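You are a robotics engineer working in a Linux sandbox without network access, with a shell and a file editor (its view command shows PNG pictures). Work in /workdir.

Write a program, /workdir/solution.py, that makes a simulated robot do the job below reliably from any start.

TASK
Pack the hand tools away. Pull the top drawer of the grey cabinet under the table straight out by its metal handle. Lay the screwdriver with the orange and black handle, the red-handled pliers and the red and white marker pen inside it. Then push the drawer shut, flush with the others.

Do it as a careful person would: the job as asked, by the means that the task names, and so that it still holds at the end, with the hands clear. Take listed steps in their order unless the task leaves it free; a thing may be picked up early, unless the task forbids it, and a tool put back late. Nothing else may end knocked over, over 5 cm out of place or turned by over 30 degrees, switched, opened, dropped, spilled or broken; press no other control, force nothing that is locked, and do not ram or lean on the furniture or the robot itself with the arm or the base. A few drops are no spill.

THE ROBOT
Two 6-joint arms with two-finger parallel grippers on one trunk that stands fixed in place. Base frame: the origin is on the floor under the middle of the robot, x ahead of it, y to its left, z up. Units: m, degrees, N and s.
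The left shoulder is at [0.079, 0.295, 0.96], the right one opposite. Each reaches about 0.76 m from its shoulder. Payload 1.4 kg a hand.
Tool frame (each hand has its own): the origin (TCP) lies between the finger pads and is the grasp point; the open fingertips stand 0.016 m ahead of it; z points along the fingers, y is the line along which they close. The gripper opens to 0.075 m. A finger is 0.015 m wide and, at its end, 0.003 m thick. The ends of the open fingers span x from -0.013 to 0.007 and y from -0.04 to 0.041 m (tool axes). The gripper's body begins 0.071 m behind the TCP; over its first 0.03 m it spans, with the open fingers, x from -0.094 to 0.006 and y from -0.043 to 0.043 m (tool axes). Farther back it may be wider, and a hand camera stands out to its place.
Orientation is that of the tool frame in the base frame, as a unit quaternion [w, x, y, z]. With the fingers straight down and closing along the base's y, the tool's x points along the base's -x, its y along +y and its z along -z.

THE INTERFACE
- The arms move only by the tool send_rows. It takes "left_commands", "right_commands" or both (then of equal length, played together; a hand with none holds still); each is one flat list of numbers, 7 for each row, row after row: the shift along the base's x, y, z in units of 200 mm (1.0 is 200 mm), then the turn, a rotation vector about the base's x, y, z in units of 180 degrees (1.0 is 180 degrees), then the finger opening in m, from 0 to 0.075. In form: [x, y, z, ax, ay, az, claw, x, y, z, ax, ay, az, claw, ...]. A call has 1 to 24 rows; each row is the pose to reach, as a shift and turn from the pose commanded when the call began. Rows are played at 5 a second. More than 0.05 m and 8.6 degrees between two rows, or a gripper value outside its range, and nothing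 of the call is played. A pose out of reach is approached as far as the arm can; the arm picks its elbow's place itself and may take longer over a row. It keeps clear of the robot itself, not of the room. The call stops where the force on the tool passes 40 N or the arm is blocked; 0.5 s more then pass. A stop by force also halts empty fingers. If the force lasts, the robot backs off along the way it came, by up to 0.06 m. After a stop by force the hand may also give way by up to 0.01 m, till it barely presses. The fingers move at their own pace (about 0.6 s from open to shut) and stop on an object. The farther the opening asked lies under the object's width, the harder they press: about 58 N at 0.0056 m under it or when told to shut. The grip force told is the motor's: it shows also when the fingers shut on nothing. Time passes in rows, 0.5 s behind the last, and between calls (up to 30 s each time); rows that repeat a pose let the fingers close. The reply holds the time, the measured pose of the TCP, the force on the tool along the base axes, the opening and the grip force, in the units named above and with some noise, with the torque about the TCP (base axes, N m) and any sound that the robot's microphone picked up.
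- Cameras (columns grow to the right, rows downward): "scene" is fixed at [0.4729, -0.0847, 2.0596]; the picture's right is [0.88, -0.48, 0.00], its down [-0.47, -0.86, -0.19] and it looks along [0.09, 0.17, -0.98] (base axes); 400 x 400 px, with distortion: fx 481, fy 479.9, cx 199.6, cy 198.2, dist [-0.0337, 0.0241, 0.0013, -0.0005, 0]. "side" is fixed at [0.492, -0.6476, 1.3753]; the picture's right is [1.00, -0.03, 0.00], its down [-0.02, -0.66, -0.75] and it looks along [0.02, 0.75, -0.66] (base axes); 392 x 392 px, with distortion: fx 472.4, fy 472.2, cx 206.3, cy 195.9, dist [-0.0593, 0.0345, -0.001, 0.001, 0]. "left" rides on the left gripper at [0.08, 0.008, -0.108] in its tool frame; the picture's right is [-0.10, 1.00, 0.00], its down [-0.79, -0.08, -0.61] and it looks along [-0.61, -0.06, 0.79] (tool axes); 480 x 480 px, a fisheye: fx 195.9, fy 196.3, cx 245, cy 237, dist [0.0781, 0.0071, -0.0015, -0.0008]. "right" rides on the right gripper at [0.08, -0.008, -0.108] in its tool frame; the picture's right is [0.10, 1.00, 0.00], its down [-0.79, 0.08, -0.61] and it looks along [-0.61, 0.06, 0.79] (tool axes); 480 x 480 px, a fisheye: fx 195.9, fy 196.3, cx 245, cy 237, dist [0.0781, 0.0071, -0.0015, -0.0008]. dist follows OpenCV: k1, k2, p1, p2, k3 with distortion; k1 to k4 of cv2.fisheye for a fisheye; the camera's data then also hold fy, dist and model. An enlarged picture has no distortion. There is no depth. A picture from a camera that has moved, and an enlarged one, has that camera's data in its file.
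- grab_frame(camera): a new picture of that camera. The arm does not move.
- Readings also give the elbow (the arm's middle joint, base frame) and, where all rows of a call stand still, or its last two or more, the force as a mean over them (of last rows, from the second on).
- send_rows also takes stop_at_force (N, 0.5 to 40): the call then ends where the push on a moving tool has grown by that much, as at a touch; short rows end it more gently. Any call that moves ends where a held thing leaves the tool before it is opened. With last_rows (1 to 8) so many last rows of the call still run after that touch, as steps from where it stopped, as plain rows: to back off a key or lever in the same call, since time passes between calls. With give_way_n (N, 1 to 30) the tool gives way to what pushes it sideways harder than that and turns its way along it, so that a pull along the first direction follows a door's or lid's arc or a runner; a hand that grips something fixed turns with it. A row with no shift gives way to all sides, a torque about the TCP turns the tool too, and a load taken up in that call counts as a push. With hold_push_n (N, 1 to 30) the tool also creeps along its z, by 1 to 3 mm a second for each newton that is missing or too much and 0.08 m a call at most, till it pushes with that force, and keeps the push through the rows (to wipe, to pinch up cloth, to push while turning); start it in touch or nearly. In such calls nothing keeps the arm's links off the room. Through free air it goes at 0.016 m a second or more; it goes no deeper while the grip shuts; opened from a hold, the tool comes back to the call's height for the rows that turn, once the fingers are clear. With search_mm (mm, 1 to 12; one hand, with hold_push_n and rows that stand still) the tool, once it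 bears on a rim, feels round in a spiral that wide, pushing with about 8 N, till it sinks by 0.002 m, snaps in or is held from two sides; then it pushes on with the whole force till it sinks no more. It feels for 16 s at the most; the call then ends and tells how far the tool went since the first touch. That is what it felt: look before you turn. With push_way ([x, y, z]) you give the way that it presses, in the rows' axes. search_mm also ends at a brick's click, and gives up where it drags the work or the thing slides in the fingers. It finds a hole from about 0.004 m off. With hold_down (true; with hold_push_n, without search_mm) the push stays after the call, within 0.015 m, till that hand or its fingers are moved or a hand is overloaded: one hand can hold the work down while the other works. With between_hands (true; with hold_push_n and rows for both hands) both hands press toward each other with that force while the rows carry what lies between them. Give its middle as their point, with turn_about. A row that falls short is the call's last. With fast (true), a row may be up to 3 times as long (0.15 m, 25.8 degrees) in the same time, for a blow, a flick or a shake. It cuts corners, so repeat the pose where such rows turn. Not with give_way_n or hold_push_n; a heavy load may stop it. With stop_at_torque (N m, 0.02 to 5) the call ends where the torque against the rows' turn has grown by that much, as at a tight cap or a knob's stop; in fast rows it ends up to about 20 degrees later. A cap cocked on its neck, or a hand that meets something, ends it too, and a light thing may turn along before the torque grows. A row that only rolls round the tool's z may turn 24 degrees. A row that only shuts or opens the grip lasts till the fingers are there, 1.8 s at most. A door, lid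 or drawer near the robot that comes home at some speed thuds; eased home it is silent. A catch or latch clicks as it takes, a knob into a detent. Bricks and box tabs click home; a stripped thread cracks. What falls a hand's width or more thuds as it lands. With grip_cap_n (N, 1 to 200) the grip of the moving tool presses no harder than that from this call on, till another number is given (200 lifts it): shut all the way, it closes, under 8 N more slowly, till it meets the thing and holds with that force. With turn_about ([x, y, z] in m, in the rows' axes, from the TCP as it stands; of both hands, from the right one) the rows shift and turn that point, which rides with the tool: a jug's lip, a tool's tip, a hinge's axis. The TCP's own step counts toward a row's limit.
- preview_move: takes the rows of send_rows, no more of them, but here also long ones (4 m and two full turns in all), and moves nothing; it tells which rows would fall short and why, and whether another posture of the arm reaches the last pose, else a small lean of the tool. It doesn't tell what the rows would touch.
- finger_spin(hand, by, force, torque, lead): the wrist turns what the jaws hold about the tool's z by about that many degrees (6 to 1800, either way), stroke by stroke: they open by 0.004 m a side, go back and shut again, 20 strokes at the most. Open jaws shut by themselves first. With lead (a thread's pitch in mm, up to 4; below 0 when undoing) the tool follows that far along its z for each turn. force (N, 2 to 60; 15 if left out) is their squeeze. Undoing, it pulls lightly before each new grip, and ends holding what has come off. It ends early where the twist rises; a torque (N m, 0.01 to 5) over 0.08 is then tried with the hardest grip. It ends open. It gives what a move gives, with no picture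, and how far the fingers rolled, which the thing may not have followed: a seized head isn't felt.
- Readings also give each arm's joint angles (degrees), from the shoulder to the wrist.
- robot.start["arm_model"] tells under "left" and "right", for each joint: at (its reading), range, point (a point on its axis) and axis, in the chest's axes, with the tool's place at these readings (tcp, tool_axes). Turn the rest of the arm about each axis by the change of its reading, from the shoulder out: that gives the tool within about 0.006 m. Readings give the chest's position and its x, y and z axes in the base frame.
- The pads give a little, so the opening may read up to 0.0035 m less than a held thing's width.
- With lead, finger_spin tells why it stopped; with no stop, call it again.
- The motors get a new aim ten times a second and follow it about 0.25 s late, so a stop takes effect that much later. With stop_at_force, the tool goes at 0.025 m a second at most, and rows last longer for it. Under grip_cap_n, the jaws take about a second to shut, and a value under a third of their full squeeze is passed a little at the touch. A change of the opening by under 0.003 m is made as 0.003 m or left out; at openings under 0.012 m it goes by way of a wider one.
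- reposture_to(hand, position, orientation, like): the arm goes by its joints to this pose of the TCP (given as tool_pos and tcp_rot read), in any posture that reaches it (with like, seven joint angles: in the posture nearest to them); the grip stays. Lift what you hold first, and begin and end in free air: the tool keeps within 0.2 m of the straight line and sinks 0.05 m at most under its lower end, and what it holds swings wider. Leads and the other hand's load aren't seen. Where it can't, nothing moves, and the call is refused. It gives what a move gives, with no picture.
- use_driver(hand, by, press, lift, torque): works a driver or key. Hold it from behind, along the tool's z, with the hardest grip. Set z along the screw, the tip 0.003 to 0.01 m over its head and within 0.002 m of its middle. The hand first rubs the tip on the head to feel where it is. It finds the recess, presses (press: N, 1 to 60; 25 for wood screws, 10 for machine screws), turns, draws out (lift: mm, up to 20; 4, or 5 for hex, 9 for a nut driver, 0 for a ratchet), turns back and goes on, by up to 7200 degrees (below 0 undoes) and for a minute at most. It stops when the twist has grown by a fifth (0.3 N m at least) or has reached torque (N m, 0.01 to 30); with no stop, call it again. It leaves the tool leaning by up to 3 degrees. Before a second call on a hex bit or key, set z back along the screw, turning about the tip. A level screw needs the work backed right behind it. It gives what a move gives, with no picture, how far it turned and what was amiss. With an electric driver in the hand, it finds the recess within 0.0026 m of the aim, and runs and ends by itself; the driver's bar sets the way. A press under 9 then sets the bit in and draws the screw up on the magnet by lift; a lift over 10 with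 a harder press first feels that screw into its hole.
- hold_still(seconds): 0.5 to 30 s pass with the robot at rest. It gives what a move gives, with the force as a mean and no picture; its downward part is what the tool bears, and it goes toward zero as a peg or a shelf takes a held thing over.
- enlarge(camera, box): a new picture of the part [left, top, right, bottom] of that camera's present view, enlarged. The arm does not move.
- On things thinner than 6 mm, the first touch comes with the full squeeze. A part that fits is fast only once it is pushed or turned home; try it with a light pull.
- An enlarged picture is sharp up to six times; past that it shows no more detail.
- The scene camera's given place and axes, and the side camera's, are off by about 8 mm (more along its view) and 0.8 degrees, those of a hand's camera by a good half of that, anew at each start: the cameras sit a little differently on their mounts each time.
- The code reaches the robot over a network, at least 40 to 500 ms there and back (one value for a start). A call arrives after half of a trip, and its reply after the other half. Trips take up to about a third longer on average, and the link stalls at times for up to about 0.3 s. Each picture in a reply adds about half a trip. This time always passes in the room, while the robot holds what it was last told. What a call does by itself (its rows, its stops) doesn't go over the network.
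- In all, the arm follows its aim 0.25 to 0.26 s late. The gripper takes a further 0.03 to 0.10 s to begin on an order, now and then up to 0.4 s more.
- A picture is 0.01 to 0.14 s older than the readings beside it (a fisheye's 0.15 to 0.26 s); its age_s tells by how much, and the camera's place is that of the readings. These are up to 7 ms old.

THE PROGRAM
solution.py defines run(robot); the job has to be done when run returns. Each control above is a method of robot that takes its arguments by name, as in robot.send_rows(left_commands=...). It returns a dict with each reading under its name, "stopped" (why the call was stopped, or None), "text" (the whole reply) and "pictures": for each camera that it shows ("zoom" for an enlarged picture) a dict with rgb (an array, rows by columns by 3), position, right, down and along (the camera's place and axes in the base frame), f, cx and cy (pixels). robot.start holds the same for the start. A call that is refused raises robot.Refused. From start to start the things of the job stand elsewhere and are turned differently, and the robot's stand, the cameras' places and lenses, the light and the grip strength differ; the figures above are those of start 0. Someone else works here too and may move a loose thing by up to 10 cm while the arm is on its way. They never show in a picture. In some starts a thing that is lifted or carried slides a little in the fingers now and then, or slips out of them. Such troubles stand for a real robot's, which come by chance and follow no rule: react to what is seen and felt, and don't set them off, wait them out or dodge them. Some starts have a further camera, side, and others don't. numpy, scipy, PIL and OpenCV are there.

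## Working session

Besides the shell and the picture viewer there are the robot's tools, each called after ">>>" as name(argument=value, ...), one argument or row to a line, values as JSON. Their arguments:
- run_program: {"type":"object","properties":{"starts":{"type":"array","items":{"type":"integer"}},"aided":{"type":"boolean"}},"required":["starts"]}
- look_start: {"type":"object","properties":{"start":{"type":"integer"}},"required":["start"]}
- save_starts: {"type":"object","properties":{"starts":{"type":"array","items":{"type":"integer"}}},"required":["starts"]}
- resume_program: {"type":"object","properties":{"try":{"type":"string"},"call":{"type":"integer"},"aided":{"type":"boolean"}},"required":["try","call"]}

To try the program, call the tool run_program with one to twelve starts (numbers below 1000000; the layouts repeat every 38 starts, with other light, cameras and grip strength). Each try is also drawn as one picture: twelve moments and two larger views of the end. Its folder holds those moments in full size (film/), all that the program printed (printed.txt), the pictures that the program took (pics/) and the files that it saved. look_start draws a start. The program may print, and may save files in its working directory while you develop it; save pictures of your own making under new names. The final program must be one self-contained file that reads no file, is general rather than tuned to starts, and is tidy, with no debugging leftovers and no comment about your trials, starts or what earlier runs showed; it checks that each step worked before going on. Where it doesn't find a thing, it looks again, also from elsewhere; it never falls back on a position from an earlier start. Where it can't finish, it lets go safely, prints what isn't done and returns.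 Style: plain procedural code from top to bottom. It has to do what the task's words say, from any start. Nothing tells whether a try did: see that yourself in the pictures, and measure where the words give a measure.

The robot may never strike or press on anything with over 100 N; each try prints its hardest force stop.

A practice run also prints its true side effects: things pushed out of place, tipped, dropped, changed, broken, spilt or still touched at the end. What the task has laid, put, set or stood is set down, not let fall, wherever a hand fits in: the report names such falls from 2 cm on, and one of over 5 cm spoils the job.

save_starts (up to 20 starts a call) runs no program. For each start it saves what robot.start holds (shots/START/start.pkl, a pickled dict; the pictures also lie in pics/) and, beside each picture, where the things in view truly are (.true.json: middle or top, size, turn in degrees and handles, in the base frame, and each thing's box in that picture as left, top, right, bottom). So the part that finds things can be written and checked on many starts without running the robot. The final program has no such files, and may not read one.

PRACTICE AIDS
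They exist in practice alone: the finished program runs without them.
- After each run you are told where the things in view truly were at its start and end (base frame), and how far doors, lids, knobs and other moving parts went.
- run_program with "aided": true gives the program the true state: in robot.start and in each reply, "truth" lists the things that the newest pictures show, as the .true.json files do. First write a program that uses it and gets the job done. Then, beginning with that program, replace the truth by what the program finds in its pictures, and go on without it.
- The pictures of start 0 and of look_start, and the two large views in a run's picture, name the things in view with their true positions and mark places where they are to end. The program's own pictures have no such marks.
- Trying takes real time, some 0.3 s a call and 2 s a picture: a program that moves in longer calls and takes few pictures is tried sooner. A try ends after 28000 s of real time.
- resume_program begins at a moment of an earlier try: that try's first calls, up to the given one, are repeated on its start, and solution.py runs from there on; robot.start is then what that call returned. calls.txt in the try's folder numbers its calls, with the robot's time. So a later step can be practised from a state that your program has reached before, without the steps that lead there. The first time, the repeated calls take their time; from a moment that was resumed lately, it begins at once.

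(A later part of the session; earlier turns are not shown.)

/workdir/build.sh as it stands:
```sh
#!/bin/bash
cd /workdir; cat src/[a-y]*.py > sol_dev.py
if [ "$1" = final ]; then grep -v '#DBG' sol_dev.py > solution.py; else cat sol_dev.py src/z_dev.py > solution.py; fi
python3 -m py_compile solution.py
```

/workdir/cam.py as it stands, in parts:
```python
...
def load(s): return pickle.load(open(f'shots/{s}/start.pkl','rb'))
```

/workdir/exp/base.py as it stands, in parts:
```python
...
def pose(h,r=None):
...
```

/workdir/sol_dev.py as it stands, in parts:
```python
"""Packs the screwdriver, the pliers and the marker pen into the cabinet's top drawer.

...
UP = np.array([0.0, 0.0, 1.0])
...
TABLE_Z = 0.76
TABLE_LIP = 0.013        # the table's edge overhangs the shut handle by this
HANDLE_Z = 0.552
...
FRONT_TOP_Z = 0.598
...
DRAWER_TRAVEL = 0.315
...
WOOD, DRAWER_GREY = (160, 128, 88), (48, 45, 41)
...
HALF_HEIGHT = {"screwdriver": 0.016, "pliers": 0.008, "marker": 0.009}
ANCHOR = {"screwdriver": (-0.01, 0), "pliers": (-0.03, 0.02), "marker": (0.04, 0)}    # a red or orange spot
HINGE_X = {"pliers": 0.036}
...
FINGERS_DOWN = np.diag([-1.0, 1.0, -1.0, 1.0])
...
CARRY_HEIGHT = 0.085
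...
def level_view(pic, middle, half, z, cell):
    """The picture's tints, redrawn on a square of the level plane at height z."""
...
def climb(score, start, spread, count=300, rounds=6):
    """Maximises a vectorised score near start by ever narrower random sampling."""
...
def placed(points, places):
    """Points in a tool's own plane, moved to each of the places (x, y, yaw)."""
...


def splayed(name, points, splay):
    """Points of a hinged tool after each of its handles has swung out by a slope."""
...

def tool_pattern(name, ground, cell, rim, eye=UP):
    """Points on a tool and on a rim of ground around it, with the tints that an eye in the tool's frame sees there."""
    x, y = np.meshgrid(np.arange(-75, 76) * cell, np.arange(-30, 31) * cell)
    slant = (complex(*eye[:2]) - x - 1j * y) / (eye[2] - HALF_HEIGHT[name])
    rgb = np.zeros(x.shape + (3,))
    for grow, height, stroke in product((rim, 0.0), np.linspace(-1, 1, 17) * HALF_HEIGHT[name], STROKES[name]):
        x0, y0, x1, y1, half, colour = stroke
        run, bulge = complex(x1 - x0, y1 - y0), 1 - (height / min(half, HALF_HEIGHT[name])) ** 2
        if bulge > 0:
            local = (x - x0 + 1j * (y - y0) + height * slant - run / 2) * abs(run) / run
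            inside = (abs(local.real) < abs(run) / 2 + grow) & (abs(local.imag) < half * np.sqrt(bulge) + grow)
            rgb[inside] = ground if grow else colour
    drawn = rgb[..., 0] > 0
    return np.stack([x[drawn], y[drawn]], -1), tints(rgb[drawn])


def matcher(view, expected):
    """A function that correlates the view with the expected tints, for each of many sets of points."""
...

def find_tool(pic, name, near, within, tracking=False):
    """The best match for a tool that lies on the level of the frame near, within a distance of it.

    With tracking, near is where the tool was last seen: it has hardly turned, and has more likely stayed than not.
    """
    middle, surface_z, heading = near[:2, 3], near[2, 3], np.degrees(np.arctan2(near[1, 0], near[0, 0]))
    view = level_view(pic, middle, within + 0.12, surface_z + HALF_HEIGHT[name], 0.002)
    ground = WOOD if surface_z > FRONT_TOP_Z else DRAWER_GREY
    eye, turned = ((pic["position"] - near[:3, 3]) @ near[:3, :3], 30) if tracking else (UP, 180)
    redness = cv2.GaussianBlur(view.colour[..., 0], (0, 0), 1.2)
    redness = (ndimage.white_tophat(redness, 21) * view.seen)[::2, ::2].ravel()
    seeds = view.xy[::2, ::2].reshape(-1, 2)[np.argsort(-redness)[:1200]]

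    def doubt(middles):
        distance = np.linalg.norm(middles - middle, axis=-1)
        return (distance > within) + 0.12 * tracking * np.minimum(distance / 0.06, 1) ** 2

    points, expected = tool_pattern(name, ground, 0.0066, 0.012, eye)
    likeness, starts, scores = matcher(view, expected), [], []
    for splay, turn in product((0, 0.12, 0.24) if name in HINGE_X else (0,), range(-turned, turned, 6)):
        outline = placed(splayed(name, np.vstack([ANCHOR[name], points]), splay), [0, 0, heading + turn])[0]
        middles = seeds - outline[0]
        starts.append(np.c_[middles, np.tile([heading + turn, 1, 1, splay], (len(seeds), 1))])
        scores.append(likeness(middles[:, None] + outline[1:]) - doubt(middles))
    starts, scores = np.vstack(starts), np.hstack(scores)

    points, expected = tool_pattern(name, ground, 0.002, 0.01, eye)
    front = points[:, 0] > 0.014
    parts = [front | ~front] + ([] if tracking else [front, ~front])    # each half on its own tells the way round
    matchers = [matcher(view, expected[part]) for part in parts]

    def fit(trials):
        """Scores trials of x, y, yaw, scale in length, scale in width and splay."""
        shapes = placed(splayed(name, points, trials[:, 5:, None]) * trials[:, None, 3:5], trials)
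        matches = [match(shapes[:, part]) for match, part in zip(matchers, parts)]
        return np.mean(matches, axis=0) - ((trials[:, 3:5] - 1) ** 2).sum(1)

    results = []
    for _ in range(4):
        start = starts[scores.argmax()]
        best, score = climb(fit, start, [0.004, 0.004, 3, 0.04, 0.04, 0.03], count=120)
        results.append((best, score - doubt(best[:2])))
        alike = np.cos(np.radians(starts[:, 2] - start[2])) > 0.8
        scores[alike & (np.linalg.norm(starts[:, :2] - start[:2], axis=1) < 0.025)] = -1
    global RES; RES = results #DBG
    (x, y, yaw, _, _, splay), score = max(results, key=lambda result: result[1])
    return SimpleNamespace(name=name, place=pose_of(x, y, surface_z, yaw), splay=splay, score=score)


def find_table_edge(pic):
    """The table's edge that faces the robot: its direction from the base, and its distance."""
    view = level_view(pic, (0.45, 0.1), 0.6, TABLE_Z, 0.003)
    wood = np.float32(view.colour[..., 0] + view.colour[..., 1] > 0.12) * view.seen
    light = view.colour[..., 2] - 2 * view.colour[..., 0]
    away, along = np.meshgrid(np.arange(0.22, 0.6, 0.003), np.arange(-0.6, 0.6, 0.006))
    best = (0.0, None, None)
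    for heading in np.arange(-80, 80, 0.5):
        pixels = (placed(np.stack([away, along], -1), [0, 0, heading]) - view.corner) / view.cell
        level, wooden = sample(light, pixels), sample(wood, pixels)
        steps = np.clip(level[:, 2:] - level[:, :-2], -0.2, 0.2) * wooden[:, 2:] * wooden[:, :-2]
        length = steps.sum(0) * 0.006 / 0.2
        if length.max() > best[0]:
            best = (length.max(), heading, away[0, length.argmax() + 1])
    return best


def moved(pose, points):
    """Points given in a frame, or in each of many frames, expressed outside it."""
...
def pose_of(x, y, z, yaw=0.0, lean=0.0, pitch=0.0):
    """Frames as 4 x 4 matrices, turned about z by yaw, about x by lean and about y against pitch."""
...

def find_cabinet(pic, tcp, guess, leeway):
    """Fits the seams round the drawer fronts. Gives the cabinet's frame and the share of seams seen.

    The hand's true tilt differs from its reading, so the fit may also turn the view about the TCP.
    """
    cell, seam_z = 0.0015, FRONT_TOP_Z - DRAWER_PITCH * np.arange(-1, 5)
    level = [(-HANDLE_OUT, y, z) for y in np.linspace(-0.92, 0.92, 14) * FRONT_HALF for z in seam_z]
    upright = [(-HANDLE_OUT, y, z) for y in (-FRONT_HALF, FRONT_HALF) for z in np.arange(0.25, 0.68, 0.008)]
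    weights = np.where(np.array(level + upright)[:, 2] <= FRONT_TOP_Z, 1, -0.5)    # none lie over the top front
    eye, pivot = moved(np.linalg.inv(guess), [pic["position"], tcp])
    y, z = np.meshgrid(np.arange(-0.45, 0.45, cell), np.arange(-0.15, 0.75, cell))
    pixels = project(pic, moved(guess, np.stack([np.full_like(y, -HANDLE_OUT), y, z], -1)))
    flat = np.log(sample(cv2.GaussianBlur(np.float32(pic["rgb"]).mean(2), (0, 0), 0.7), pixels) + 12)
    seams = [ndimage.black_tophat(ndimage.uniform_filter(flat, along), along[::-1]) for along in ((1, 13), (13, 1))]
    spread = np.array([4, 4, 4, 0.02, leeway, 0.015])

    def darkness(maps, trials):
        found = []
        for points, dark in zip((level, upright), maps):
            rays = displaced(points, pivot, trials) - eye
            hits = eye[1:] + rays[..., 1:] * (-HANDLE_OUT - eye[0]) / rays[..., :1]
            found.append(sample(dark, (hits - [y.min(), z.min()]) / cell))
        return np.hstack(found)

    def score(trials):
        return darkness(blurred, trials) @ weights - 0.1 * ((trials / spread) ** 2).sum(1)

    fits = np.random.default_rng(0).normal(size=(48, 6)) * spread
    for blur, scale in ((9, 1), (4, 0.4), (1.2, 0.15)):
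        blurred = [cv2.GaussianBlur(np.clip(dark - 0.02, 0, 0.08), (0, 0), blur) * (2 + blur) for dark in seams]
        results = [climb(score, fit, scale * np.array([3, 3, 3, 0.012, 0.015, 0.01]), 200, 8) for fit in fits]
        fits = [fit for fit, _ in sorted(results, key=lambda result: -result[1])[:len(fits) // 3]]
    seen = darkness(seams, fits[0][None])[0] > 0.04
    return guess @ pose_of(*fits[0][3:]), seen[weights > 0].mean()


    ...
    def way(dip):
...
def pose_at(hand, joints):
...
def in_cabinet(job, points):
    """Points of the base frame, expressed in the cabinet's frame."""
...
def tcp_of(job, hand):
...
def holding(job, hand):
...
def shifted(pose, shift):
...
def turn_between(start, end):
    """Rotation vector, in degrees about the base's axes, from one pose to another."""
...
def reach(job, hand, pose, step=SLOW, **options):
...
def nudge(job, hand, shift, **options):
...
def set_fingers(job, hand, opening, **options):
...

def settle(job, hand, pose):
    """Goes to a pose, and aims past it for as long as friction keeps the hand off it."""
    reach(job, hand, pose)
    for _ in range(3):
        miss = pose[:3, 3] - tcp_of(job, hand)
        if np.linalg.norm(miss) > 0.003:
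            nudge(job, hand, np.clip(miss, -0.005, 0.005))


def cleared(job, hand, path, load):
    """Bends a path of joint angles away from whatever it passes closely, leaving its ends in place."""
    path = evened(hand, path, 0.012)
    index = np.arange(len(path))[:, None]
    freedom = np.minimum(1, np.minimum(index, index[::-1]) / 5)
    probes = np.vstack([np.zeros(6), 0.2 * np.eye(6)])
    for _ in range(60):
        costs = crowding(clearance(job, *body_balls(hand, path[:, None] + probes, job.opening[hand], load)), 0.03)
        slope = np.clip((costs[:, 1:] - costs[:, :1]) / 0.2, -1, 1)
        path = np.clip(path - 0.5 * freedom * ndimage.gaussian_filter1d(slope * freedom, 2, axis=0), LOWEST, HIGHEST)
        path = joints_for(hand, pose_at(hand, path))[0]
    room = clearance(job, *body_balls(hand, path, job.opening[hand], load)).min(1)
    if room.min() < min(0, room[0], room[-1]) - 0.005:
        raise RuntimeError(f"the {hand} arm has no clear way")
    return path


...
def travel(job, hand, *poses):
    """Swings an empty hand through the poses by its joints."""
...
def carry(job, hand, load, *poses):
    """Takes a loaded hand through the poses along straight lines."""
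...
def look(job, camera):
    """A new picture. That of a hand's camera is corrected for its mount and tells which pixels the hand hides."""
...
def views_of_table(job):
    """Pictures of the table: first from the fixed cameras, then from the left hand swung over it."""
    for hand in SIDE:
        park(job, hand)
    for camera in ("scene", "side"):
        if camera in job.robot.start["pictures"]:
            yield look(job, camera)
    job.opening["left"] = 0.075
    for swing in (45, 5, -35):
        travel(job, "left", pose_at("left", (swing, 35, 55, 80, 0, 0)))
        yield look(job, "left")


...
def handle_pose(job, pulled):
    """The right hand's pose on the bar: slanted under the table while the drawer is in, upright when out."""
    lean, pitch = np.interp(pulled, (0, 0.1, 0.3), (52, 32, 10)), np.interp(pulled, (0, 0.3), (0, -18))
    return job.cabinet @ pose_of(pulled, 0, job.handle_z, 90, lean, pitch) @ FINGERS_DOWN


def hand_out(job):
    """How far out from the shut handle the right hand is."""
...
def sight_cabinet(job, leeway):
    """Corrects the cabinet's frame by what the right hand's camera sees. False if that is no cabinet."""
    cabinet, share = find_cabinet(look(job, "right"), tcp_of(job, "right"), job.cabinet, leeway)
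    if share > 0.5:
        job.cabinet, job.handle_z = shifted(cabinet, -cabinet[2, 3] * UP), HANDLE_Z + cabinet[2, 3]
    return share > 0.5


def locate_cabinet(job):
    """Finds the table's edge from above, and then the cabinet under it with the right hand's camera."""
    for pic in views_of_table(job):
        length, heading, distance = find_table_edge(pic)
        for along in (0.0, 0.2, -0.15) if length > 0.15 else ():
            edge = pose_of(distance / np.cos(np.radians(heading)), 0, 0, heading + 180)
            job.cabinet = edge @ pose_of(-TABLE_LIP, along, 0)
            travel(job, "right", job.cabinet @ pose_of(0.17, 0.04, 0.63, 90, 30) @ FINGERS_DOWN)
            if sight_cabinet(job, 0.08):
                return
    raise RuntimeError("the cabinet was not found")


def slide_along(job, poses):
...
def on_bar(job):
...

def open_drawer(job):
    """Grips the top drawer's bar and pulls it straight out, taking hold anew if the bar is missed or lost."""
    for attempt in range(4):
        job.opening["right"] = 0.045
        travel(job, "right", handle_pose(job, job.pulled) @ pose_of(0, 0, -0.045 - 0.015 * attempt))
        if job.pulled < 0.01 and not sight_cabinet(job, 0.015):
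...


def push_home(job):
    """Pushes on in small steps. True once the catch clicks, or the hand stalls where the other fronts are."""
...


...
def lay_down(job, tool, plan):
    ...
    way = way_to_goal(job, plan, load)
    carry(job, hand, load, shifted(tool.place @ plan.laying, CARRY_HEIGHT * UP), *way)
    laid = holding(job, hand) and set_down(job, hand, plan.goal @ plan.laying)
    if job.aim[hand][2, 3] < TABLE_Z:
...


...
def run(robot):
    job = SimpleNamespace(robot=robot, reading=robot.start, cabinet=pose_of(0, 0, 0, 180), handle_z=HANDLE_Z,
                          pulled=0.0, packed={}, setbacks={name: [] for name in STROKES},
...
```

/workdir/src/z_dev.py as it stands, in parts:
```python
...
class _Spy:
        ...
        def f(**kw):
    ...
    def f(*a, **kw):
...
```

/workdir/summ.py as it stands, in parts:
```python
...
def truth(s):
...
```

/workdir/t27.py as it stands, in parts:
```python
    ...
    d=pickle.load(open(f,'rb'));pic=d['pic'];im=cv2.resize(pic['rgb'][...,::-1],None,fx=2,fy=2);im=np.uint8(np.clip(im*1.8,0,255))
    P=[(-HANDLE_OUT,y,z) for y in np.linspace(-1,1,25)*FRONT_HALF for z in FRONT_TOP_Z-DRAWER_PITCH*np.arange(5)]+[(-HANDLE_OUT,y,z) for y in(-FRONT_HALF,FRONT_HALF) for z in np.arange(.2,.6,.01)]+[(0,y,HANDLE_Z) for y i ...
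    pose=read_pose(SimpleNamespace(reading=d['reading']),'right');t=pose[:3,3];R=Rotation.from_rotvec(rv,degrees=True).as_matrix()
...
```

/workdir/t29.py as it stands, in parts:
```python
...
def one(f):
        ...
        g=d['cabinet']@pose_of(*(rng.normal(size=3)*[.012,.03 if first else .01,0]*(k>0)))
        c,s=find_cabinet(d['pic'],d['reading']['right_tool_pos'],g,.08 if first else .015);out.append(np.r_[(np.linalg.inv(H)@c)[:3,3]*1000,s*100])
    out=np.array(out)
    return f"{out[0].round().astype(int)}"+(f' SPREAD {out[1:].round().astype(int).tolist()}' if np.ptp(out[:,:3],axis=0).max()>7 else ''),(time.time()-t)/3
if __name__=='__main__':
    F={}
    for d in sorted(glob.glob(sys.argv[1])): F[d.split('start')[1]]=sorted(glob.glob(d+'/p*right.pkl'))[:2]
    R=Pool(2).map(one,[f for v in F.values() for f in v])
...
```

View /workdir/v/a.png

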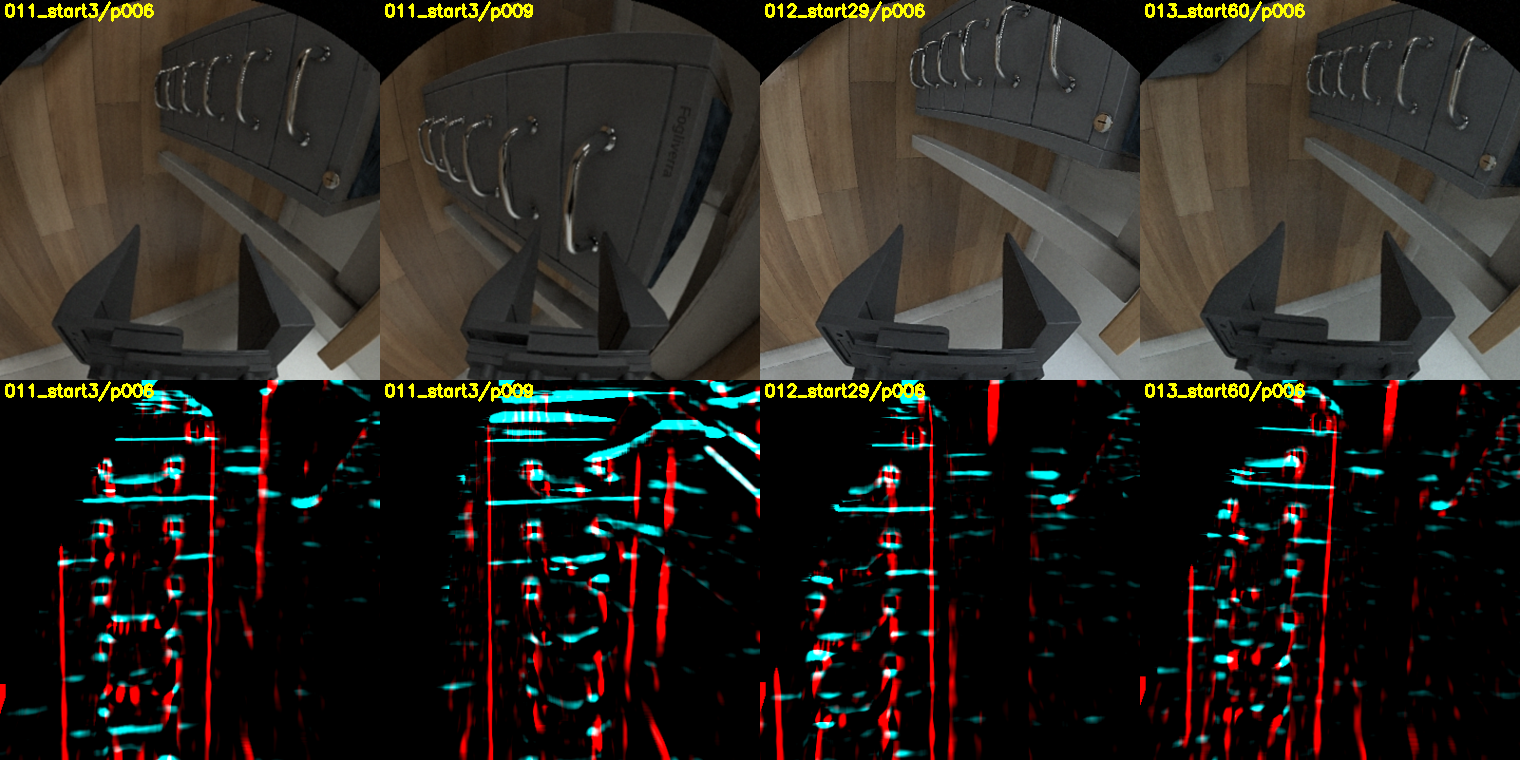

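```bash
cd /workdir && cat > t31.py <<'E'
import sys,pickle,glob,time,inspect
from multiprocessing import Pool
import sol_dev as S
from sol_dev import *
src=inspect.getsource(S.find_cabinet)
base=[("np.arange(-1, 5)","np.arange(5)"),("1, -0.5)","1, -1)")]
V={'a':base,
 'b':base+[("((9, 1), (4, 0.4), (1.2, 0.15))","((5, 1), (2.5, 0.4), (1.2, 0.15))")],
 'c':base+[("((9, 1), (4, 0.4), (1.2, 0.15))","((5, 1), (2.5, 0.4), (1.2, 0.15))"),("ndimage.black_tophat(ndimage.uniform_filter(flat, along), along[::-1]) for along in ((1, 13), (13, 1))","ndimage.black_tophat(ndimage.median_filter(flat, along), across) for along, across in (((1, 31), (11, 1)), ((31, 1), (1, 9)))")],
 'd':base+[("((9, 1), (4, 0.4), (1.2, 0.15))","((5, 1), (2.5, 0.4), (1.2, 0.15))"),("ndimage.black_tophat(ndimage.uniform_filter(flat, along), along[::-1]) for along in ((1, 13), (13, 1))","ndimage.grey_opening(ndimage.black_tophat(ndimage.uniform_filter(flat, along), along[::-1]), 2 * np.array(along) - 1) for along in ((1, 13), (13, 1))")],
}
def one(f):
    cv2.setNumThreads(1)
    d=pickle.load(open(f,'rb'));H=pose_of(*d['truth']['top drawer']['handles'][0][:2],0,-135);far=(np.linalg.inv(H)@np.r_[d['reading']['right_tool_pos'],1])[0]>.11;out={}
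    ref=np.array([-10,-27,36] if 'start45' in f and not far else [-4,0,0])
    for k in sys.argv[2:]:
        s=src
        for a,b in V.get(k,[]): assert a in s,a;s=s.replace(a,b)
        ns=dict(vars(S));exec(s,ns);rng=np.random.default_rng(3);out[k]=[]
        for i in range(2):
            g=d['cabinet']@pose_of(*(rng.normal(size=3)*[.015,.03 if far else .015,.015]))
            c,sh=ns['find_cabinet'](d['pic'],d['reading']['right_tool_pos'],g,.08 if far else .015)
            out[k].append((np.linalg.norm((np.linalg.inv(H)@c)[:3,3]*1000-ref)<24,round(float(sh),2),f[14:-10]))
    return out
if __name__=='__main__':
    F={}
    for d in sorted(glob.glob(sys.argv[1])): F[d.split('start')[1]]=sorted(glob.glob(d+'/p*right.pkl'))[:2 if 'start29' not in d else 1]
    R=Pool(2).map(one,[f for v in F.values() for f in v])
    for k in sys.argv[2:]:
        Q=[x for r in R for x in r[k]];print(k,len(Q),'bad',[x[1:] for x in Q if not x[0]],'low',sorted(x[1] for x in Q if x[0])[:6])
E
time OMP_NUM_THREADS=1 python3 t31.py 'runs/01[1-9]_*' a b c d
```

```text
a 86 bad [(0.65, '15/p009'), (0.63, '26/p009'), (0.53, '3/p006'), (0.54, '3/p006'), (0.66, '3/p009'), (0.59, '4/p009'), (0.55, '14/p006'), (0.3, '29/p006'), (0.63, '48/p009'), (0.65, '50/p009')] low [0.47, 0.51, 0.6, 0.65, 0.67, 0.68]
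b 86 bad [(0.66, '3/p009')] low [0.49, 0.49, 0.59, 0.6, 0.66, 0.66]
c 86 bad [] low [0.49, 0.49, 0.63, 0.63, 0.67, 0.68]
d 86 bad [(0.59, '3/p009')] low [0.42, 0.43, 0.49, 0.51, 0.52, 0.56]
real	5m52.980s
user	10m23.250s
sys	0m3.113s
```

```bash
cd /workdir && python3 - <<'E'
def sub(f,*pairs):
    s=open(f).read()
    for a,b in pairs:
        assert a in s,a
        s=s.replace(a,b)
    open(f,'w').write(s)
def between(f,a,b,new):
    s=open(f).read();i=s.index(a);j=s.index(b,i+1) if b else len(s);open(f,'w').write(s[:i]+new+s[j:])
open('ed.py','w').write('''def sub(f,*pairs):
    f='src/'+f;s=open(f).read()
    for a,b in pairs:
        assert a in s,a
        s=s.replace(a,b)
    open(f,'w').write(s)
def between(f,a,b,new):
    f='src/'+f;s=open(f).read();i=s.index(a);j=s.index(b,i+1) if b else len(s);open(f,'w').write(s[:i]+new+s[j:])
''')
sub('src/b_see2.py',("np.arange(-1, 5)","np.arange(5)"),("1, -0.5)","1, -1)"),("((9, 1), (4, 0.4), (1.2, 0.15))","((5, 1), (2.5, 0.4), (1.2, 0.15))"),
("ndimage.black_tophat(ndimage.uniform_filter(flat, along), along[::-1]) for along in ((1, 13), (13, 1))","ndimage.black_tophat(ndimage.median_filter(flat, along), across)\n             for along, across in (((1, 31), (11, 1)), ((31, 1), (1, 9)))"),("size=(48, 6)","size=(81, 6)"))
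sub('src/b_see.py',("np.arange(-75, 76) * cell, np.arange(-30, 31) * cell","*[np.arange(-(half // cell), half // cell + 1) * cell for half in (0.15, 0.06)]"),
("def tool_pattern(name, ground, cell, rim, eye=UP):","def tool_pattern(name, ground, cell, rim, eye=UP):"))
between('src/b_see.py','def find_tool','def find_table_edge','''def find_tool(pic, name, near, within, tracking=False):
    """The best match for a tool that lies on the level of the frame near, within a distance of it.

    With tracking, near is where the tool was last seen: it has hardly turned, and has more likely stayed than not.
    A match is x, y, yaw, scale in length, scale in width and splay.
    """
    middle, surface_z, heading = near[:2, 3], near[2, 3], np.degrees(np.arctan2(near[1, 0], near[0, 0]))
    view = level_view(pic, middle, within + 0.12, surface_z + HALF_HEIGHT[name], 0.002)
    ground = WOOD if surface_z > FRONT_TOP_Z else DRAWER_GREY
    redness = cv2.GaussianBlur(view.colour[..., 0], (0, 0), 1.2)
    redness = (ndimage.white_tophat(redness, 21) * view.seen)[::2, ::2].ravel()
    seeds = view.xy[::2, ::2].reshape(-1, 2)[np.argsort(-redness)[:1500]]

    def pattern(x, y, yaw, cell, rim):
        eye = moved(np.linalg.inv(pose_of(x, y, surface_z, yaw)), [pic["position"]])[0]
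        return tool_pattern(name, ground, cell, rim, eye)

    def doubt(middles):
        distance = np.linalg.norm(middles - middle, axis=-1)
        return (distance > within) + 0.12 * tracking * np.minimum(distance / 0.06, 1) ** 2

    def refined(start):
        points, expected = pattern(*start[:3], 0.002, 0.01)
        front = points[:, 0] > 0.014
        parts = [front | ~front] + ([] if tracking else [front, ~front])    # each half on its own tells the way round
        matchers = [matcher(view, expected[part]) for part in parts]

        def fit(trials):
            shapes = placed(splayed(name, points, trials[:, 5:, None]) * trials[:, None, 3:5], trials)
            matches = [likeness(shapes[:, part]) for likeness, part in zip(matchers, parts)]
            return np.mean(matches, axis=0) - ((trials[:, 3:5] - 1) ** 2).sum(1)

        best, score = climb(fit, start, [0.004, 0.004, 3, 0.04, 0.04, 0.03], count=120)
        return best, score - doubt(best[:2])

    starts, scores, results = [], [], []
    for yaw in heading + (np.arange(-30, 31, 6) if tracking else np.arange(0, 360, 6)):
        points, expected = pattern(*middle, yaw, 0.0066, 0.012)
        likeness = matcher(view, expected)
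        for splay in (0, 0.12, 0.24) if name in HINGE_X else (0,):
            outline = placed(splayed(name, np.vstack([ANCHOR[name], points]), splay), [0, 0, yaw])[0]
            middles = seeds - outline[0]
            starts.append(np.c_[middles, np.tile([yaw, 1, 1, splay], (len(seeds), 1))])
            scores.append(likeness(middles[:, None] + outline[1:]) - doubt(middles))
    starts, scores = np.vstack(starts), np.hstack(scores)
    for _ in range(4):
        start = starts[scores.argmax()]
        results.append(refined(start))
        alike = np.cos(np.radians(starts[:, 2] - start[2])) > 0.8
        scores[alike & (np.linalg.norm(starts[:, :2] - start[:2], axis=1) < 0.025)] = -1
    (x, y, yaw, _, _, splay), score = max(results, key=lambda result: result[1])
    return SimpleNamespace(name=name, place=pose_of(x, y, surface_z, yaw), splay=splay, score=score,
                           RES=results, #DBG
                           )


''')
sub('src/f_job.py',('''    for swing in (45, 5, -35):
        travel(job, "left", pose_at("left", (swing, 35, 55, 80, 0, 0)))
''','''    for swing, shoulder in ((35, 5), (-20, 5), (-35, 35), (5, 35), (45, 35)):
        travel(job, "left", pose_at("left", (swing, shoulder, 90 - shoulder, 84, 0, 0)))
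'''),
('''    return job.cabinet @ pose_of(pulled, 0, job.handle_z, 90, lean, pitch) @ FINGERS_DOWN''','''    outs, *others = np.transpose(sorted(job.track))
    across, z = [np.interp(pulled, outs, values) for values in others]
    return job.cabinet @ pose_of(pulled, across, z, 90, lean, pitch) @ FINGERS_DOWN'''),
("job.cabinet, job.handle_z = shifted(cabinet, -cabinet[2, 3] * UP), HANDLE_Z + cabinet[2, 3]","job.cabinet, job.track = shifted(cabinet, -cabinet[2, 3] * UP), [(0, 0, HANDLE_Z + cabinet[2, 3])]"),
(" handle_z=HANDLE_Z,",""),
("pose_of(0.17, 0.04, 0.63, 90, 30)","pose_of(0.17, 0.0, 0.63, 90, 30, -15)"),
)
between('src/f_job.py','def open_drawer','def push_home','''def pull_out(job):
    """Draws the bar outward in stages, noting its track: the aim gives way to where the runners lead the hand."""
    for goal in np.linspace(job.pulled, DRAWER_TRAVEL + 0.005, 5)[1:]:
        aim, tcp = in_cabinet(job, [job.aim["right"][:3, 3], tcp_of(job, "right")])
        job.track.append(tuple(tcp + np.clip(aim - tcp, -0.005, 0.005)))
        slide_along(job, handle_pose(job, np.linspace(aim[0], goal, 10)))
        job.pulled = hand_out(job)
        if not on_bar(job):
            break


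def open_drawer(job):
    """Grips the top drawer's bar and pulls it straight out, taking hold anew if the bar is missed or lost."""
    for attempt in range(7):
        job.opening["right"], expected = 0.045, handle_pose(job, job.pulled)
        travel(job, "right", expected @ pose_of(0, 0, -0.055 - 0.005 * attempt))
        if job.pulled < 0.01 and not sight_cabinet(job, 0.015):
            continue
        if np.linalg.norm(handle_pose(job, job.pulled) - expected) > 0.015:    # look again from the new place
            continue
        if settle(job, "right", handle_pose(job, job.pulled)):
            set_fingers(job, "right", 0.0, grip_cap_n=15)
        if on_bar(job):
            pull_out(job)
        opened = on_bar(job) and job.pulled > 0.25
        set_fingers(job, "right", 0.04, grip_cap_n=200)
        reach(job, "right", job.aim["right"] @ pose_of(0, 0, -0.045))
        if opened:
            return
    raise RuntimeError("the drawer could not be pulled out")


''')
between('src/e_move.py','def settle','def cleared','''def settle(job, hand, pose):
    """Goes gently to a pose, and aims past it while friction keeps the hand off it. False if it meets something."""
    free = reach(job, hand, pose, stop_at_force=20)
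    for _ in range(3):
        miss = pose[:3, 3] - tcp_of(job, hand)
        if free and np.linalg.norm(miss) > 0.003:
            free = nudge(job, hand, np.clip(miss, -0.005, 0.005))
    return free


''')
sub('src/f_job.py',('''    carry(job, hand, load, shifted(tool.place @ plan.laying, CARRY_HEIGHT * UP), *way)
''','''    carry(job, hand, load, shifted(tool.place @ plan.laying, CARRY_HEIGHT * UP), *way[:-1])
    if holding(job, hand):
        if plan.goal[2, 3] < FRONT_TOP_Z:
            look(job, hand)
        carry(job, hand, load, way[-1])
'''))
E
sed -i 's/S\.RES/r.RES/g' t24.py; ./build.sh; cat > t32.py <<'E'
"""side pictures of saved starts"""
import sys,pickle,glob,time
from multiprocessing import Pool
from sol_dev import *
from summ import truth
N={'screwdriver':'cross screwdriver','pliers':'pliers','marker':'marker pen'}
def one(n):
    cv2.setNumThreads(1)
    if n==75: d=pickle.load(open('runs/013_start75/p019_side.pkl','rb'));pic,T=d['pic'],d['truth']
    else: pic=pickle.load(open(f'shots/{n}/start.pkl','rb'))['pictures']['side'];T=truth(n)
    H=T['top drawer']['handles'][0];cab=pose_of(H[0],H[1],0,-135);l,h,d=find_table_edge(pic);out=f"{n} el{np.degrees(np.arcsin(-pic['along'][2])):.0f} edge {l:.2f} {h} {(d+cab[:3,3]@cab[:3,0]+TABLE_LIP)*1000:.0f}"
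    for k in N:
        if k not in T: continue
        t=T[N[k]] if N[k] in T else None
    for k in N:
        if N[k] not in T: continue
        t=T[N[k]];P=pose_of(*t['centre'][:2],TABLE_Z,t['yaw']);t0=time.time();r=find_tool(pic,k,cab@pose_of(-.25,-.2,TABLE_Z),.55);e=np.linalg.inv(P)@r.place
        out+=f" | {r.score:.2f} {np.hypot(*e[:2,3])*1000:.0f} {turn_between(P,r.place)[2]:.0f}"
    return out+f' {time.time()-t0:.0f}s'
if __name__=='__main__': print(*Pool(2).map(one,[int(a) for a in sys.argv[1:]]),sep='\n')
E
time OMP_NUM_THREADS=1 python3 t32.py 75 $(seq 100 114)
```

```text
75 el28 edge 0.67 44.5 295 | 0.54 13 -0 | 0.64 19 -3 | 0.73 7 -0 4s
100 el36 edge 0.72 45.0 15 | 0.43 18 0 | 0.66 32 2 | 0.73 18 1 4s
101 el54 edge 0.61 44.5 3 | 0.33 345 18 | 0.66 16 -1 | 0.67 7 -0 3s
102 el39 edge 0.68 45.0 21 | 0.51 23 4 | 0.65 40 3 | 0.75 26 -1 4s
103 el47 edge 0.58 44.5 7 | 0.33 359 -25 | 0.71 9 -2 | 0.77 7 -0 3s
104 el36 edge 0.66 44.0 7 | 0.57 6 -2 | 0.71 8 -2 | 0.72 3 -2 4s
105 el35 edge 0.81 45.0 -2 | 0.47 3 2 | 0.65 11 2 | 0.70 2 1 4s
106 el52 edge 0.67 44.5 -5 | 0.45 12 0 | 0.64 19 2 | 0.71 13 1 3s
107 el32 edge 0.72 44.0 27 | 0.58 23 0 | 0.67 34 1 | 0.71 23 -0 3s
108 el46 edge 0.61 45.0 -0 | 0.35 8 -7 | 0.74 13 2 | 0.77 4 0 3s
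109 el49 edge 0.86 45.5 1 | 0.56 23 -0 | 0.63 20 -1 | 0.67 13 -1 3s
110 el55 edge 0.49 44.5 6 | 0.34 342 -150 | 0.74 12 -2 | 0.72 8 0 3s
111 el34 edge 0.69 45.0 10 | 0.48 21 2 | 0.65 36 2 | 0.60 26 0 3s
112 el45 edge 0.91 45.5 1 | 0.49 4 1 | 0.65 4 -1 | 0.62 3 2 3s
113 el35 edge 0.54 45.5 5 | 0.42 490 155 | 0.42 58 -180 | 0.74 8 0 4s
114 el37 edge 0.68 44.5 4 | 0.56 12 -3 | 0.63 28 -1 | 0.72 9 -1 3s
real	2m16.156s
user	4m17.431s
sys	0m3.845s
```

```bash
cd /workdir && cat > mk.sh <<'E'
#!/bin/bash
cd /workdir; export OMP_NUM_THREADS=1; (python3 -W ignore mock.py 0 2 $1 > /tmp/m0 & python3 -W ignore mock.py 1 2 $1 > /tmp/m1; wait); cat /tmp/m0 /tmp/m1 | grep -c ' in '; sort -n /tmp/m0 /tmp/m1 | grep '[A-Z]' | sed 's/  */ /g;s/[lr][0-9]*([^)]*) //g;s/run\///;s/pack_tool\///' | cut -c1-170
E
chmod +x mk.sh; ./mk.sh
```

```text
38
5 in SELF 0.0 b27 pick_up/set_fingers/reach 
15 in l0> l5> l1> JUMP 16 ld/lay_down/carry/follow
17 in l1> SELF -0.001 b19 pick_up/nudge/reach 
18 in l3> JUMP 16 ld/lay_down/carry/follow
31 in SELF 0.0 b9 pick_up/feel_down/nudge/reach 
```

>>> run_program(
  starts=[45,75,44,63,68,71],
  aided=true,
)

```text
start 45: the program ran to its end; ended at 345 s after 178 calls; force stops 0; side effects: none; picture: runs/016_start45/film.png
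truly, at the start (base frame, m): top drawer middle [0.55, 0.168, 0.537], slid to 0.0 (shut 0.0, open 0.315); cross screwdriver middle [0.408, 0.282, 0.775], turned 160.0 degrees; pliers middle [0.57, 0.508, 0.768], turned -65.0 degrees; marker pen middle [0.513, 0.118, 0.769], turned -143.0 degrees; parts brush middle [0.523, 0.439, 0.768], turned -37.0 degrees
truly, at the end (base frame, m): top drawer middle [0.549, 0.168, 0.537], slid to 0.0005 (shut 0.0, open 0.315); cross screwdriver middle [0.622, 0.229, 0.531], turned 37.0 degrees; pliers middle [0.581, 0.294, 0.523], turned 48.0 degrees; marker pen middle [0.605, 0.263, 0.525], turned -138.0 degrees; parts box middle [0.199, 0.832, 0.77], turned -45.0 degrees; parts tray middle [0.385, 0.64, 0.767], turned -45.0 degrees; rear wheelset middle [0.419, 0.625, 0.769], turned -70.0 degrees; gauss meter button middle [0.459, 0.76, 0.787], slid to -0.0 (shut 0.0, open 0.003)
truly, parts that move: top drawer slides from 0 (shut) to 315 (open) mm: 0 at the start, 0 to 301.6 on the way, 0.5 at the end; gauss meter button slides from 0 (shut) to 3 (open) mm: -0 at the start, -0 to -0 on the way, -0 at the end; second drawer slides from 0 (shut) to 315 (open) mm: 0 at the start, 0 to 0 on the way, 0 at the end; third drawer slides from 0 (shut) to 315 (open) mm: 0 at the start, 0 to 0 on the way, 0 at the end; fourth drawer slides from 0 (shut) to 315 (open) mm: 0 at the start, 0 to 0 on the way, 0 at the end; bench scale tare button slides from 0 (shut) to 2 (open) mm: -0 at the start, -0 to -0 on the way, -0 at the end; armature tester button slides from 0 (shut) to 3 (open) mm: -0 at the start, -0 to -0 on the way, -0 at the end; cleaner start button slides from 0 (shut) to 3 (open) mm: -0 at the start, -0 to -0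 on the way, -0 at the end
The three tools are in the drawer, and it is shut.

start 75: the program ran to its end; ended at 395 s after 173 calls; force stops 0; side effects: none; picture: runs/016_start75/film.png
truly, at the start (base frame, m): top drawer middle [0.515, 0.133, 0.537], slid to 0.0 (shut 0.0, open 0.315); cross screwdriver middle [0.288, 0.3, 0.775], turned -52.0 degrees; pliers middle [0.576, 0.446, 0.768], turned 139.0 degrees; marker pen middle [0.587, 0.025, 0.769], turned 85.0 degrees; parts brush middle [0.488, 0.403, 0.768], turned -37.0 degrees; sponge middle [0.629, 0.29, 0.776]; scorched armature middle [0.33, 0.588, 0.768], turned -53.0 degrees; rear wheelset middle [0.384, 0.589, 0.769], turned -70.0 degrees; parts tray middle [0.35, 0.605, 0.767], turned -45.0 degrees; split tyre middle [0.311, 0.615, 0.767], turned -45.0 degrees; motor armature middle [0.359, 0.625, 0.768], turned -25.0 degrees
truly, at the end (base frame, m): top drawer middle [0.515, 0.133, 0.537], slid to -0.0 (shut 0.0, open 0.315); cross screwdriver middle [0.59, 0.142, 0.531], turned 36.0 degrees; pliers middle [0.54, 0.218, 0.523], turned -141.0 degrees; marker pen middle [0.508, 0.154, 0.525], turned 26.0 degrees; parts box latch middle [0.138, 0.774, 0.782], turned to 13.0 degrees (shut 0.0, open 110.0); parts box lid middle [0.164, 0.798, 0.786], turned to 6.8 degrees (shut 0.0, open 172.0); brush holder middle [0.207, 0.766, 0.769], turned -45.0 degrees; slot car chassis middle [0.178, 0.793, 0.771], turned -45.0 degrees; parts box middle [0.164, 0.797, 0.77], turned -45.0 degrees; parts tray middle [0.35, 0.605, 0.767], turned -45.0 degrees; rear wheelset middle [0.384, 0.589, 0.769], turned -70.0 degrees; gauss meter middle [0.438, 0.764, 0.772], turned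 -45.0 degrees
truly, parts that move: top drawer slides from 0 (shut) to 315 (open) mm: 0 at the start, 0 to 290 on the way, -0 at the end; parts box latch turns from 0 (shut) to 110 (open) degrees: 13 at the start, 13 to 13 on the way, 13 at the end; parts box lid turns from 0 (shut) to 172 (open) degrees: 6.8 at the start, 6.8 to 6.8 on the way, 6.8 at the end; gauss meter button slides from 0 (shut) to 3 (open) mm: -0 at the start, -0 to -0 on the way, -0 at the end; second drawer slides from 0 (shut) to 315 (open) mm: 0 at the start, 0 to 0 on the way, 0 at the end; third drawer slides from 0 (shut) to 315 (open) mm: 0 at the start, 0 to 0 on the way, 0 at the end; armature tester button slides from 0 (shut) to 3 (open) mm: -0 at the start, -0 to -0 on the way, -0 at the end; bench scale tare button slides from 0 (shut) to 2 (open) mm: -0 at the start, -0 to -0 on the way, -0 at the end
The three tools are in the drawer, and it is shut.

start 44: the program ran to its end; ended at 442 s after 243 calls; force stops 0; side effects: none; picture: runs/016_start44/film.png
truly, at the start (base frame, m): top drawer middle [0.656, 0.062, 0.537], slid to 0.0 (shut 0.0, open 0.315); cross screwdriver middle [0.402, 0.327, 0.775], turned 30.0 degrees; pliers middle [0.707, 0.38, 0.768], turned 110.0 degrees; marker pen middle [0.602, 0.014, 0.769], turned -139.0 degrees; parts brush middle [0.629, 0.332, 0.768], turned -37.0 degrees; scorched armature middle [0.472, 0.517, 0.768], turned -53.0 degrees; split tyre middle [0.453, 0.544, 0.767], turned -45.0 degrees; rear wheelset middle [0.525, 0.519, 0.769], turned -70.0 degrees; parts tray middle [0.491, 0.534, 0.767], turned -45.0 degrees; motor armature middle [0.5, 0.555, 0.768], turned -25.0 degrees
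truly, at the end (base frame, m): top drawer middle [0.656, 0.062, 0.537], slid to -0.0 (shut 0.0, open 0.315); cross screwdriver middle [0.723, 0.063, 0.531], turned -132.0 degrees; pliers middle [0.683, 0.123, 0.523], turned 57.0 degrees; marker pen middle [0.72, 0.11, 0.525], turned -121.0 degrees; parts tray middle [0.491, 0.534, 0.767], turned -45.0 degrees; motor armature middle [0.5, 0.555, 0.768], turned -25.0 degrees
truly, parts that move: top drawer slides from 0 (shut) to 315 (open) mm: 0 at the start, 0 to 299.6 on the way, -0 at the end; parts box lid turns from 0 (shut) to 172 (open) degrees: 6.8 at the start, 6.8 to 6.8 on the way, 6.8 at the end; second drawer slides from 0 (shut) to 315 (open) mm: 0 at the start, 0 to 0 on the way, 0 at the end; third drawer slides from 0 (shut) to 315 (open) mm: 0 at the start, 0 to 0 on the way, 0 at the end; armature tester button slides from 0 (shut) to 3 (open) mm: -0 at the start, -0 to -0 on the way, -0 at the end; bench scale tare button slides from 0 (shut) to 2 (open) mm: -0 at the start, -0 to -0 on the way, -0 at the end; cleaner start button slides from 0 (shut) to 3 (open) mm: -0 at the start, -0 to -0 on the way, -0 at the end; parts box latch turns from 0 (shut) to 110 (open) degrees: 13 at the start, 13 to 13 on the way, 13 at the end
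The three tools are in the drawer, and it is shut.

start 63: the program ran to its end; ended at 355 s after 177 calls; force stops 0; side effects: none; picture: runs/016_start63/film.png
truly, at the start (base frame, m): top drawer middle [0.585, 0.133, 0.537], slid to 0.0 (shut 0.0, open 0.315); cross screwdriver middle [0.401, 0.335, 0.775], turned -22.0 degrees; pliers middle [0.7, 0.498, 0.768], turned 136.0 degrees; marker pen middle [0.609, 0.18, 0.769], turned 97.0 degrees; parts brush middle [0.558, 0.403, 0.768], turned -37.0 degrees; sponge middle [0.7, 0.29, 0.776]; scorched armature middle [0.401, 0.588, 0.768], turned -53.0 degrees; rear wheelset middle [0.454, 0.59, 0.769], turned -70.0 degrees; parts tray middle [0.42, 0.605, 0.767], turned -45.0 degrees; split tyre middle [0.382, 0.615, 0.767], turned -45.0 degrees
truly, at the end (base frame, m): top drawer middle [0.585, 0.133, 0.537], slid to -0.0 (shut 0.0, open 0.315); cross screwdriver middle [0.61, 0.214, 0.531], turned 42.0 degrees; pliers middle [0.671, 0.128, 0.523], turned 57.0 degrees; marker pen middle [0.606, 0.155, 0.525], turned 57.0 degrees; scorched armature middle [0.401, 0.588, 0.768], turned -53.0 degrees; parts tray middle [0.42, 0.605, 0.767], turned -45.0 degrees; motor armature middle [0.429, 0.626, 0.768], turned -25.0 degrees; rear wheelset middle [0.454, 0.59, 0.769], turned -70.0 degrees
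truly, parts that move: top drawer slides from 0 (shut) to 315 (open) mm: 0 at the start, 0 to 292.4 on the way, -0 at the end; gauss meter button slides from 0 (shut) to 3 (open) mm: -0 at the start, -0 to -0 on the way, -0 at the end; second drawer slides from 0 (shut) to 315 (open) mm: 0 at the start, 0 to 0 on the way, 0 at the end; third drawer slides from 0 (shut) to 315 (open) mm: 0 at the start, 0 to 0 on the way, 0 at the end; fourth drawer slides from 0 (shut) to 315 (open) mm: 0 at the start, 0 to 0 on the way, 0 at the end; fifth drawer slides from 0 (shut) to 315 (open) mm: 0 at the start, 0 to 0 on the way, 0 at the end; armature tester button slides from 0 (shut) to 3 (open) mm: -0 at the start, -0 to -0 on the way, -0 at the end; parts box latch turns from 0 (shut) to 110 (open) degrees: 13 at the start, 13 to 13 on the way, 13 at the end
The three tools are in the drawer, and it is shut.

start 68: the program ran to its end; ended at 409 s after 212 calls; force stops 0; side effects: none; picture: runs/016_start68/film.png
truly, at the start (base frame, m): top drawer middle [0.621, 0.168, 0.537], slid to 0.0 (shut 0.0, open 0.315); cross screwdriver middle [0.348, 0.412, 0.775], turned -108.0 degrees; pliers middle [0.722, 0.521, 0.768], turned -1.0 degrees; marker pen middle [0.652, 0.135, 0.769], turned -76.0 degrees; parts brush middle [0.594, 0.439, 0.768], turned -37.0 degrees; scorched armature middle [0.436, 0.623, 0.768], turned -53.0 degrees
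truly, at the end (base frame, m): top drawer middle [0.621, 0.168, 0.537], slid to -0.0 (shut 0.0, open 0.315); cross screwdriver middle [0.634, 0.258, 0.531], turned 37.0 degrees; pliers middle [0.701, 0.21, 0.523], turned 30.0 degrees; marker pen middle [0.591, 0.156, 0.524], turned 164.0 degrees; parts box lid middle [0.27, 0.834, 0.786], turned to 6.8 degrees (shut 0.0, open 172.0); brush holder middle [0.312, 0.801, 0.769], turned -45.0 degrees; parts box middle [0.27, 0.832, 0.77], turned -45.0 degrees; scorched armature middle [0.436, 0.623, 0.768], turned -53.0 degrees; parts tray middle [0.456, 0.64, 0.767], turned -45.0 degrees; rear wheelset middle [0.489, 0.625, 0.769], turned -70.0 degrees
truly, parts that move: top drawer slides from 0 (shut) to 315 (open) mm: 0 at the start, 0 to 293.2 on the way, -0 at the end; parts box lid turns from 0 (shut) to 172 (open) degrees: 6.8 at the start, 6.8 to 6.8 on the way, 6.8 at the end; second drawer slides from 0 (shut) to 315 (open) mm: 0 at the start, 0 to 0 on the way, 0 at the end; third drawer slides from 0 (shut) to 315 (open) mm: 0 at the start, 0 to 0 on the way, 0 at the end; fourth drawer slides from 0 (shut) to 315 (open) mm: 0 at the start, 0 to 0 on the way, 0 at the end; armature tester button slides from 0 (shut) to 3 (open) mm: -0 at the start, -0 to -0 on the way, -0 at the end; gauss meter button slides from 0 (shut) to 3 (open) mm: -0 at the start, -0 to -0 on the way, -0 at the end; parts box latch turns from 0 (shut) to 110 (open) degrees: 13 at the start, 13 to 13 on the way, 13 at the end
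The three tools are in the drawer, and it is shut.

start 71: the program ran to its end; ended at 483 s after 222 calls; force stops 0; side effects: none; picture: runs/016_start71/film.png
truly, at the start (base frame, m): top drawer middle [0.585, 0.203, 0.537], slid to 0.0 (shut 0.0, open 0.315); cross screwdriver middle [0.421, 0.365, 0.775], turned 105.0 degrees; pliers middle [0.646, 0.572, 0.768], turned -113.0 degrees; marker pen middle [0.499, 0.247, 0.769], turned 48.0 degrees; parts brush middle [0.559, 0.474, 0.768], turned -37.0 degrees; scorched armature middle [0.401, 0.658, 0.768], turned -53.0 degrees; rear wheelset middle [0.454, 0.66, 0.769], turned -70.0 degrees; split tyre middle [0.382, 0.686, 0.767], turned -45.0 degrees; parts tray middle [0.421, 0.675, 0.767], turned -45.0 degrees
truly, at the end (base frame, m): top drawer middle [0.585, 0.203, 0.537], slid to -0.0 (shut 0.0, open 0.315); cross screwdriver middle [0.604, 0.281, 0.531], turned 41.0 degrees; pliers middle [0.647, 0.239, 0.523], turned -134.0 degrees; marker pen middle [0.593, 0.224, 0.525], turned 59.0 degrees; parts box latch middle [0.209, 0.845, 0.782], turned to 13.0 degrees (shut 0.0, open 110.0); motor armature middle [0.261, 0.82, 0.765], turned -150.0 degrees; slot car tyre middle [0.222, 0.85, 0.767], turned -38.0 degrees; brush holder middle [0.277, 0.837, 0.769], turned -45.0 degrees; parts box lid middle [0.235, 0.869, 0.786], turned to 6.8 degrees (shut 0.0, open 172.0); slot car chassis middle [0.248, 0.863, 0.771], turned -45.0 degrees; motor end bell middle [0.202, 0.882, 0.773], turned -42.0 degrees; parts box middle [0.235, 0.867, 0.77], turned -45.0 degrees; body clip middle [0.284, 0.85, 0.769], turned -45.0 degrees; slot car chassis middle [0.256, 0.87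, 0.771], turned -45.0 degrees; parts tray middle [0.421, 0.675, 0.767], turned -45.0 degrees; slot car chassis middle [0.263, 0.877, 0.771], turned -45.0 degrees
truly, parts that move: top drawer slides from 0 (shut) to 315 (open) mm: 0 at the start, 0 to 290 on the way, -0 at the end; parts box latch turns from 0 (shut) to 110 (open) degrees: 13 at the start, 13 to 13 on the way, 13 at the end; parts box lid turns from 0 (shut) to 172 (open) degrees: 6.8 at the start, 6.8 to 6.8 on the way, 6.8 at the end; second drawer slides from 0 (shut) to 315 (open) mm: 0 at the start, 0 to 0 on the way, 0 at the end; third drawer slides from 0 (shut) to 315 (open) mm: 0 at the start, 0 to 0 on the way, 0 at the end; fourth drawer slides from 0 (shut) to 315 (open) mm: 0 at the start, 0 to 0 on the way, 0 at the end; armature tester button slides from 0 (shut) to 3 (open) mm: -0 at the start, -0 to -0 on the way, -0 at the end; bench scale tare button slides from 0 (shut) to 2 (open) mm: -0 at the start, -0 to -0 on the way, -0 at the end
The three tools are in the drawer, and it is shut.
```

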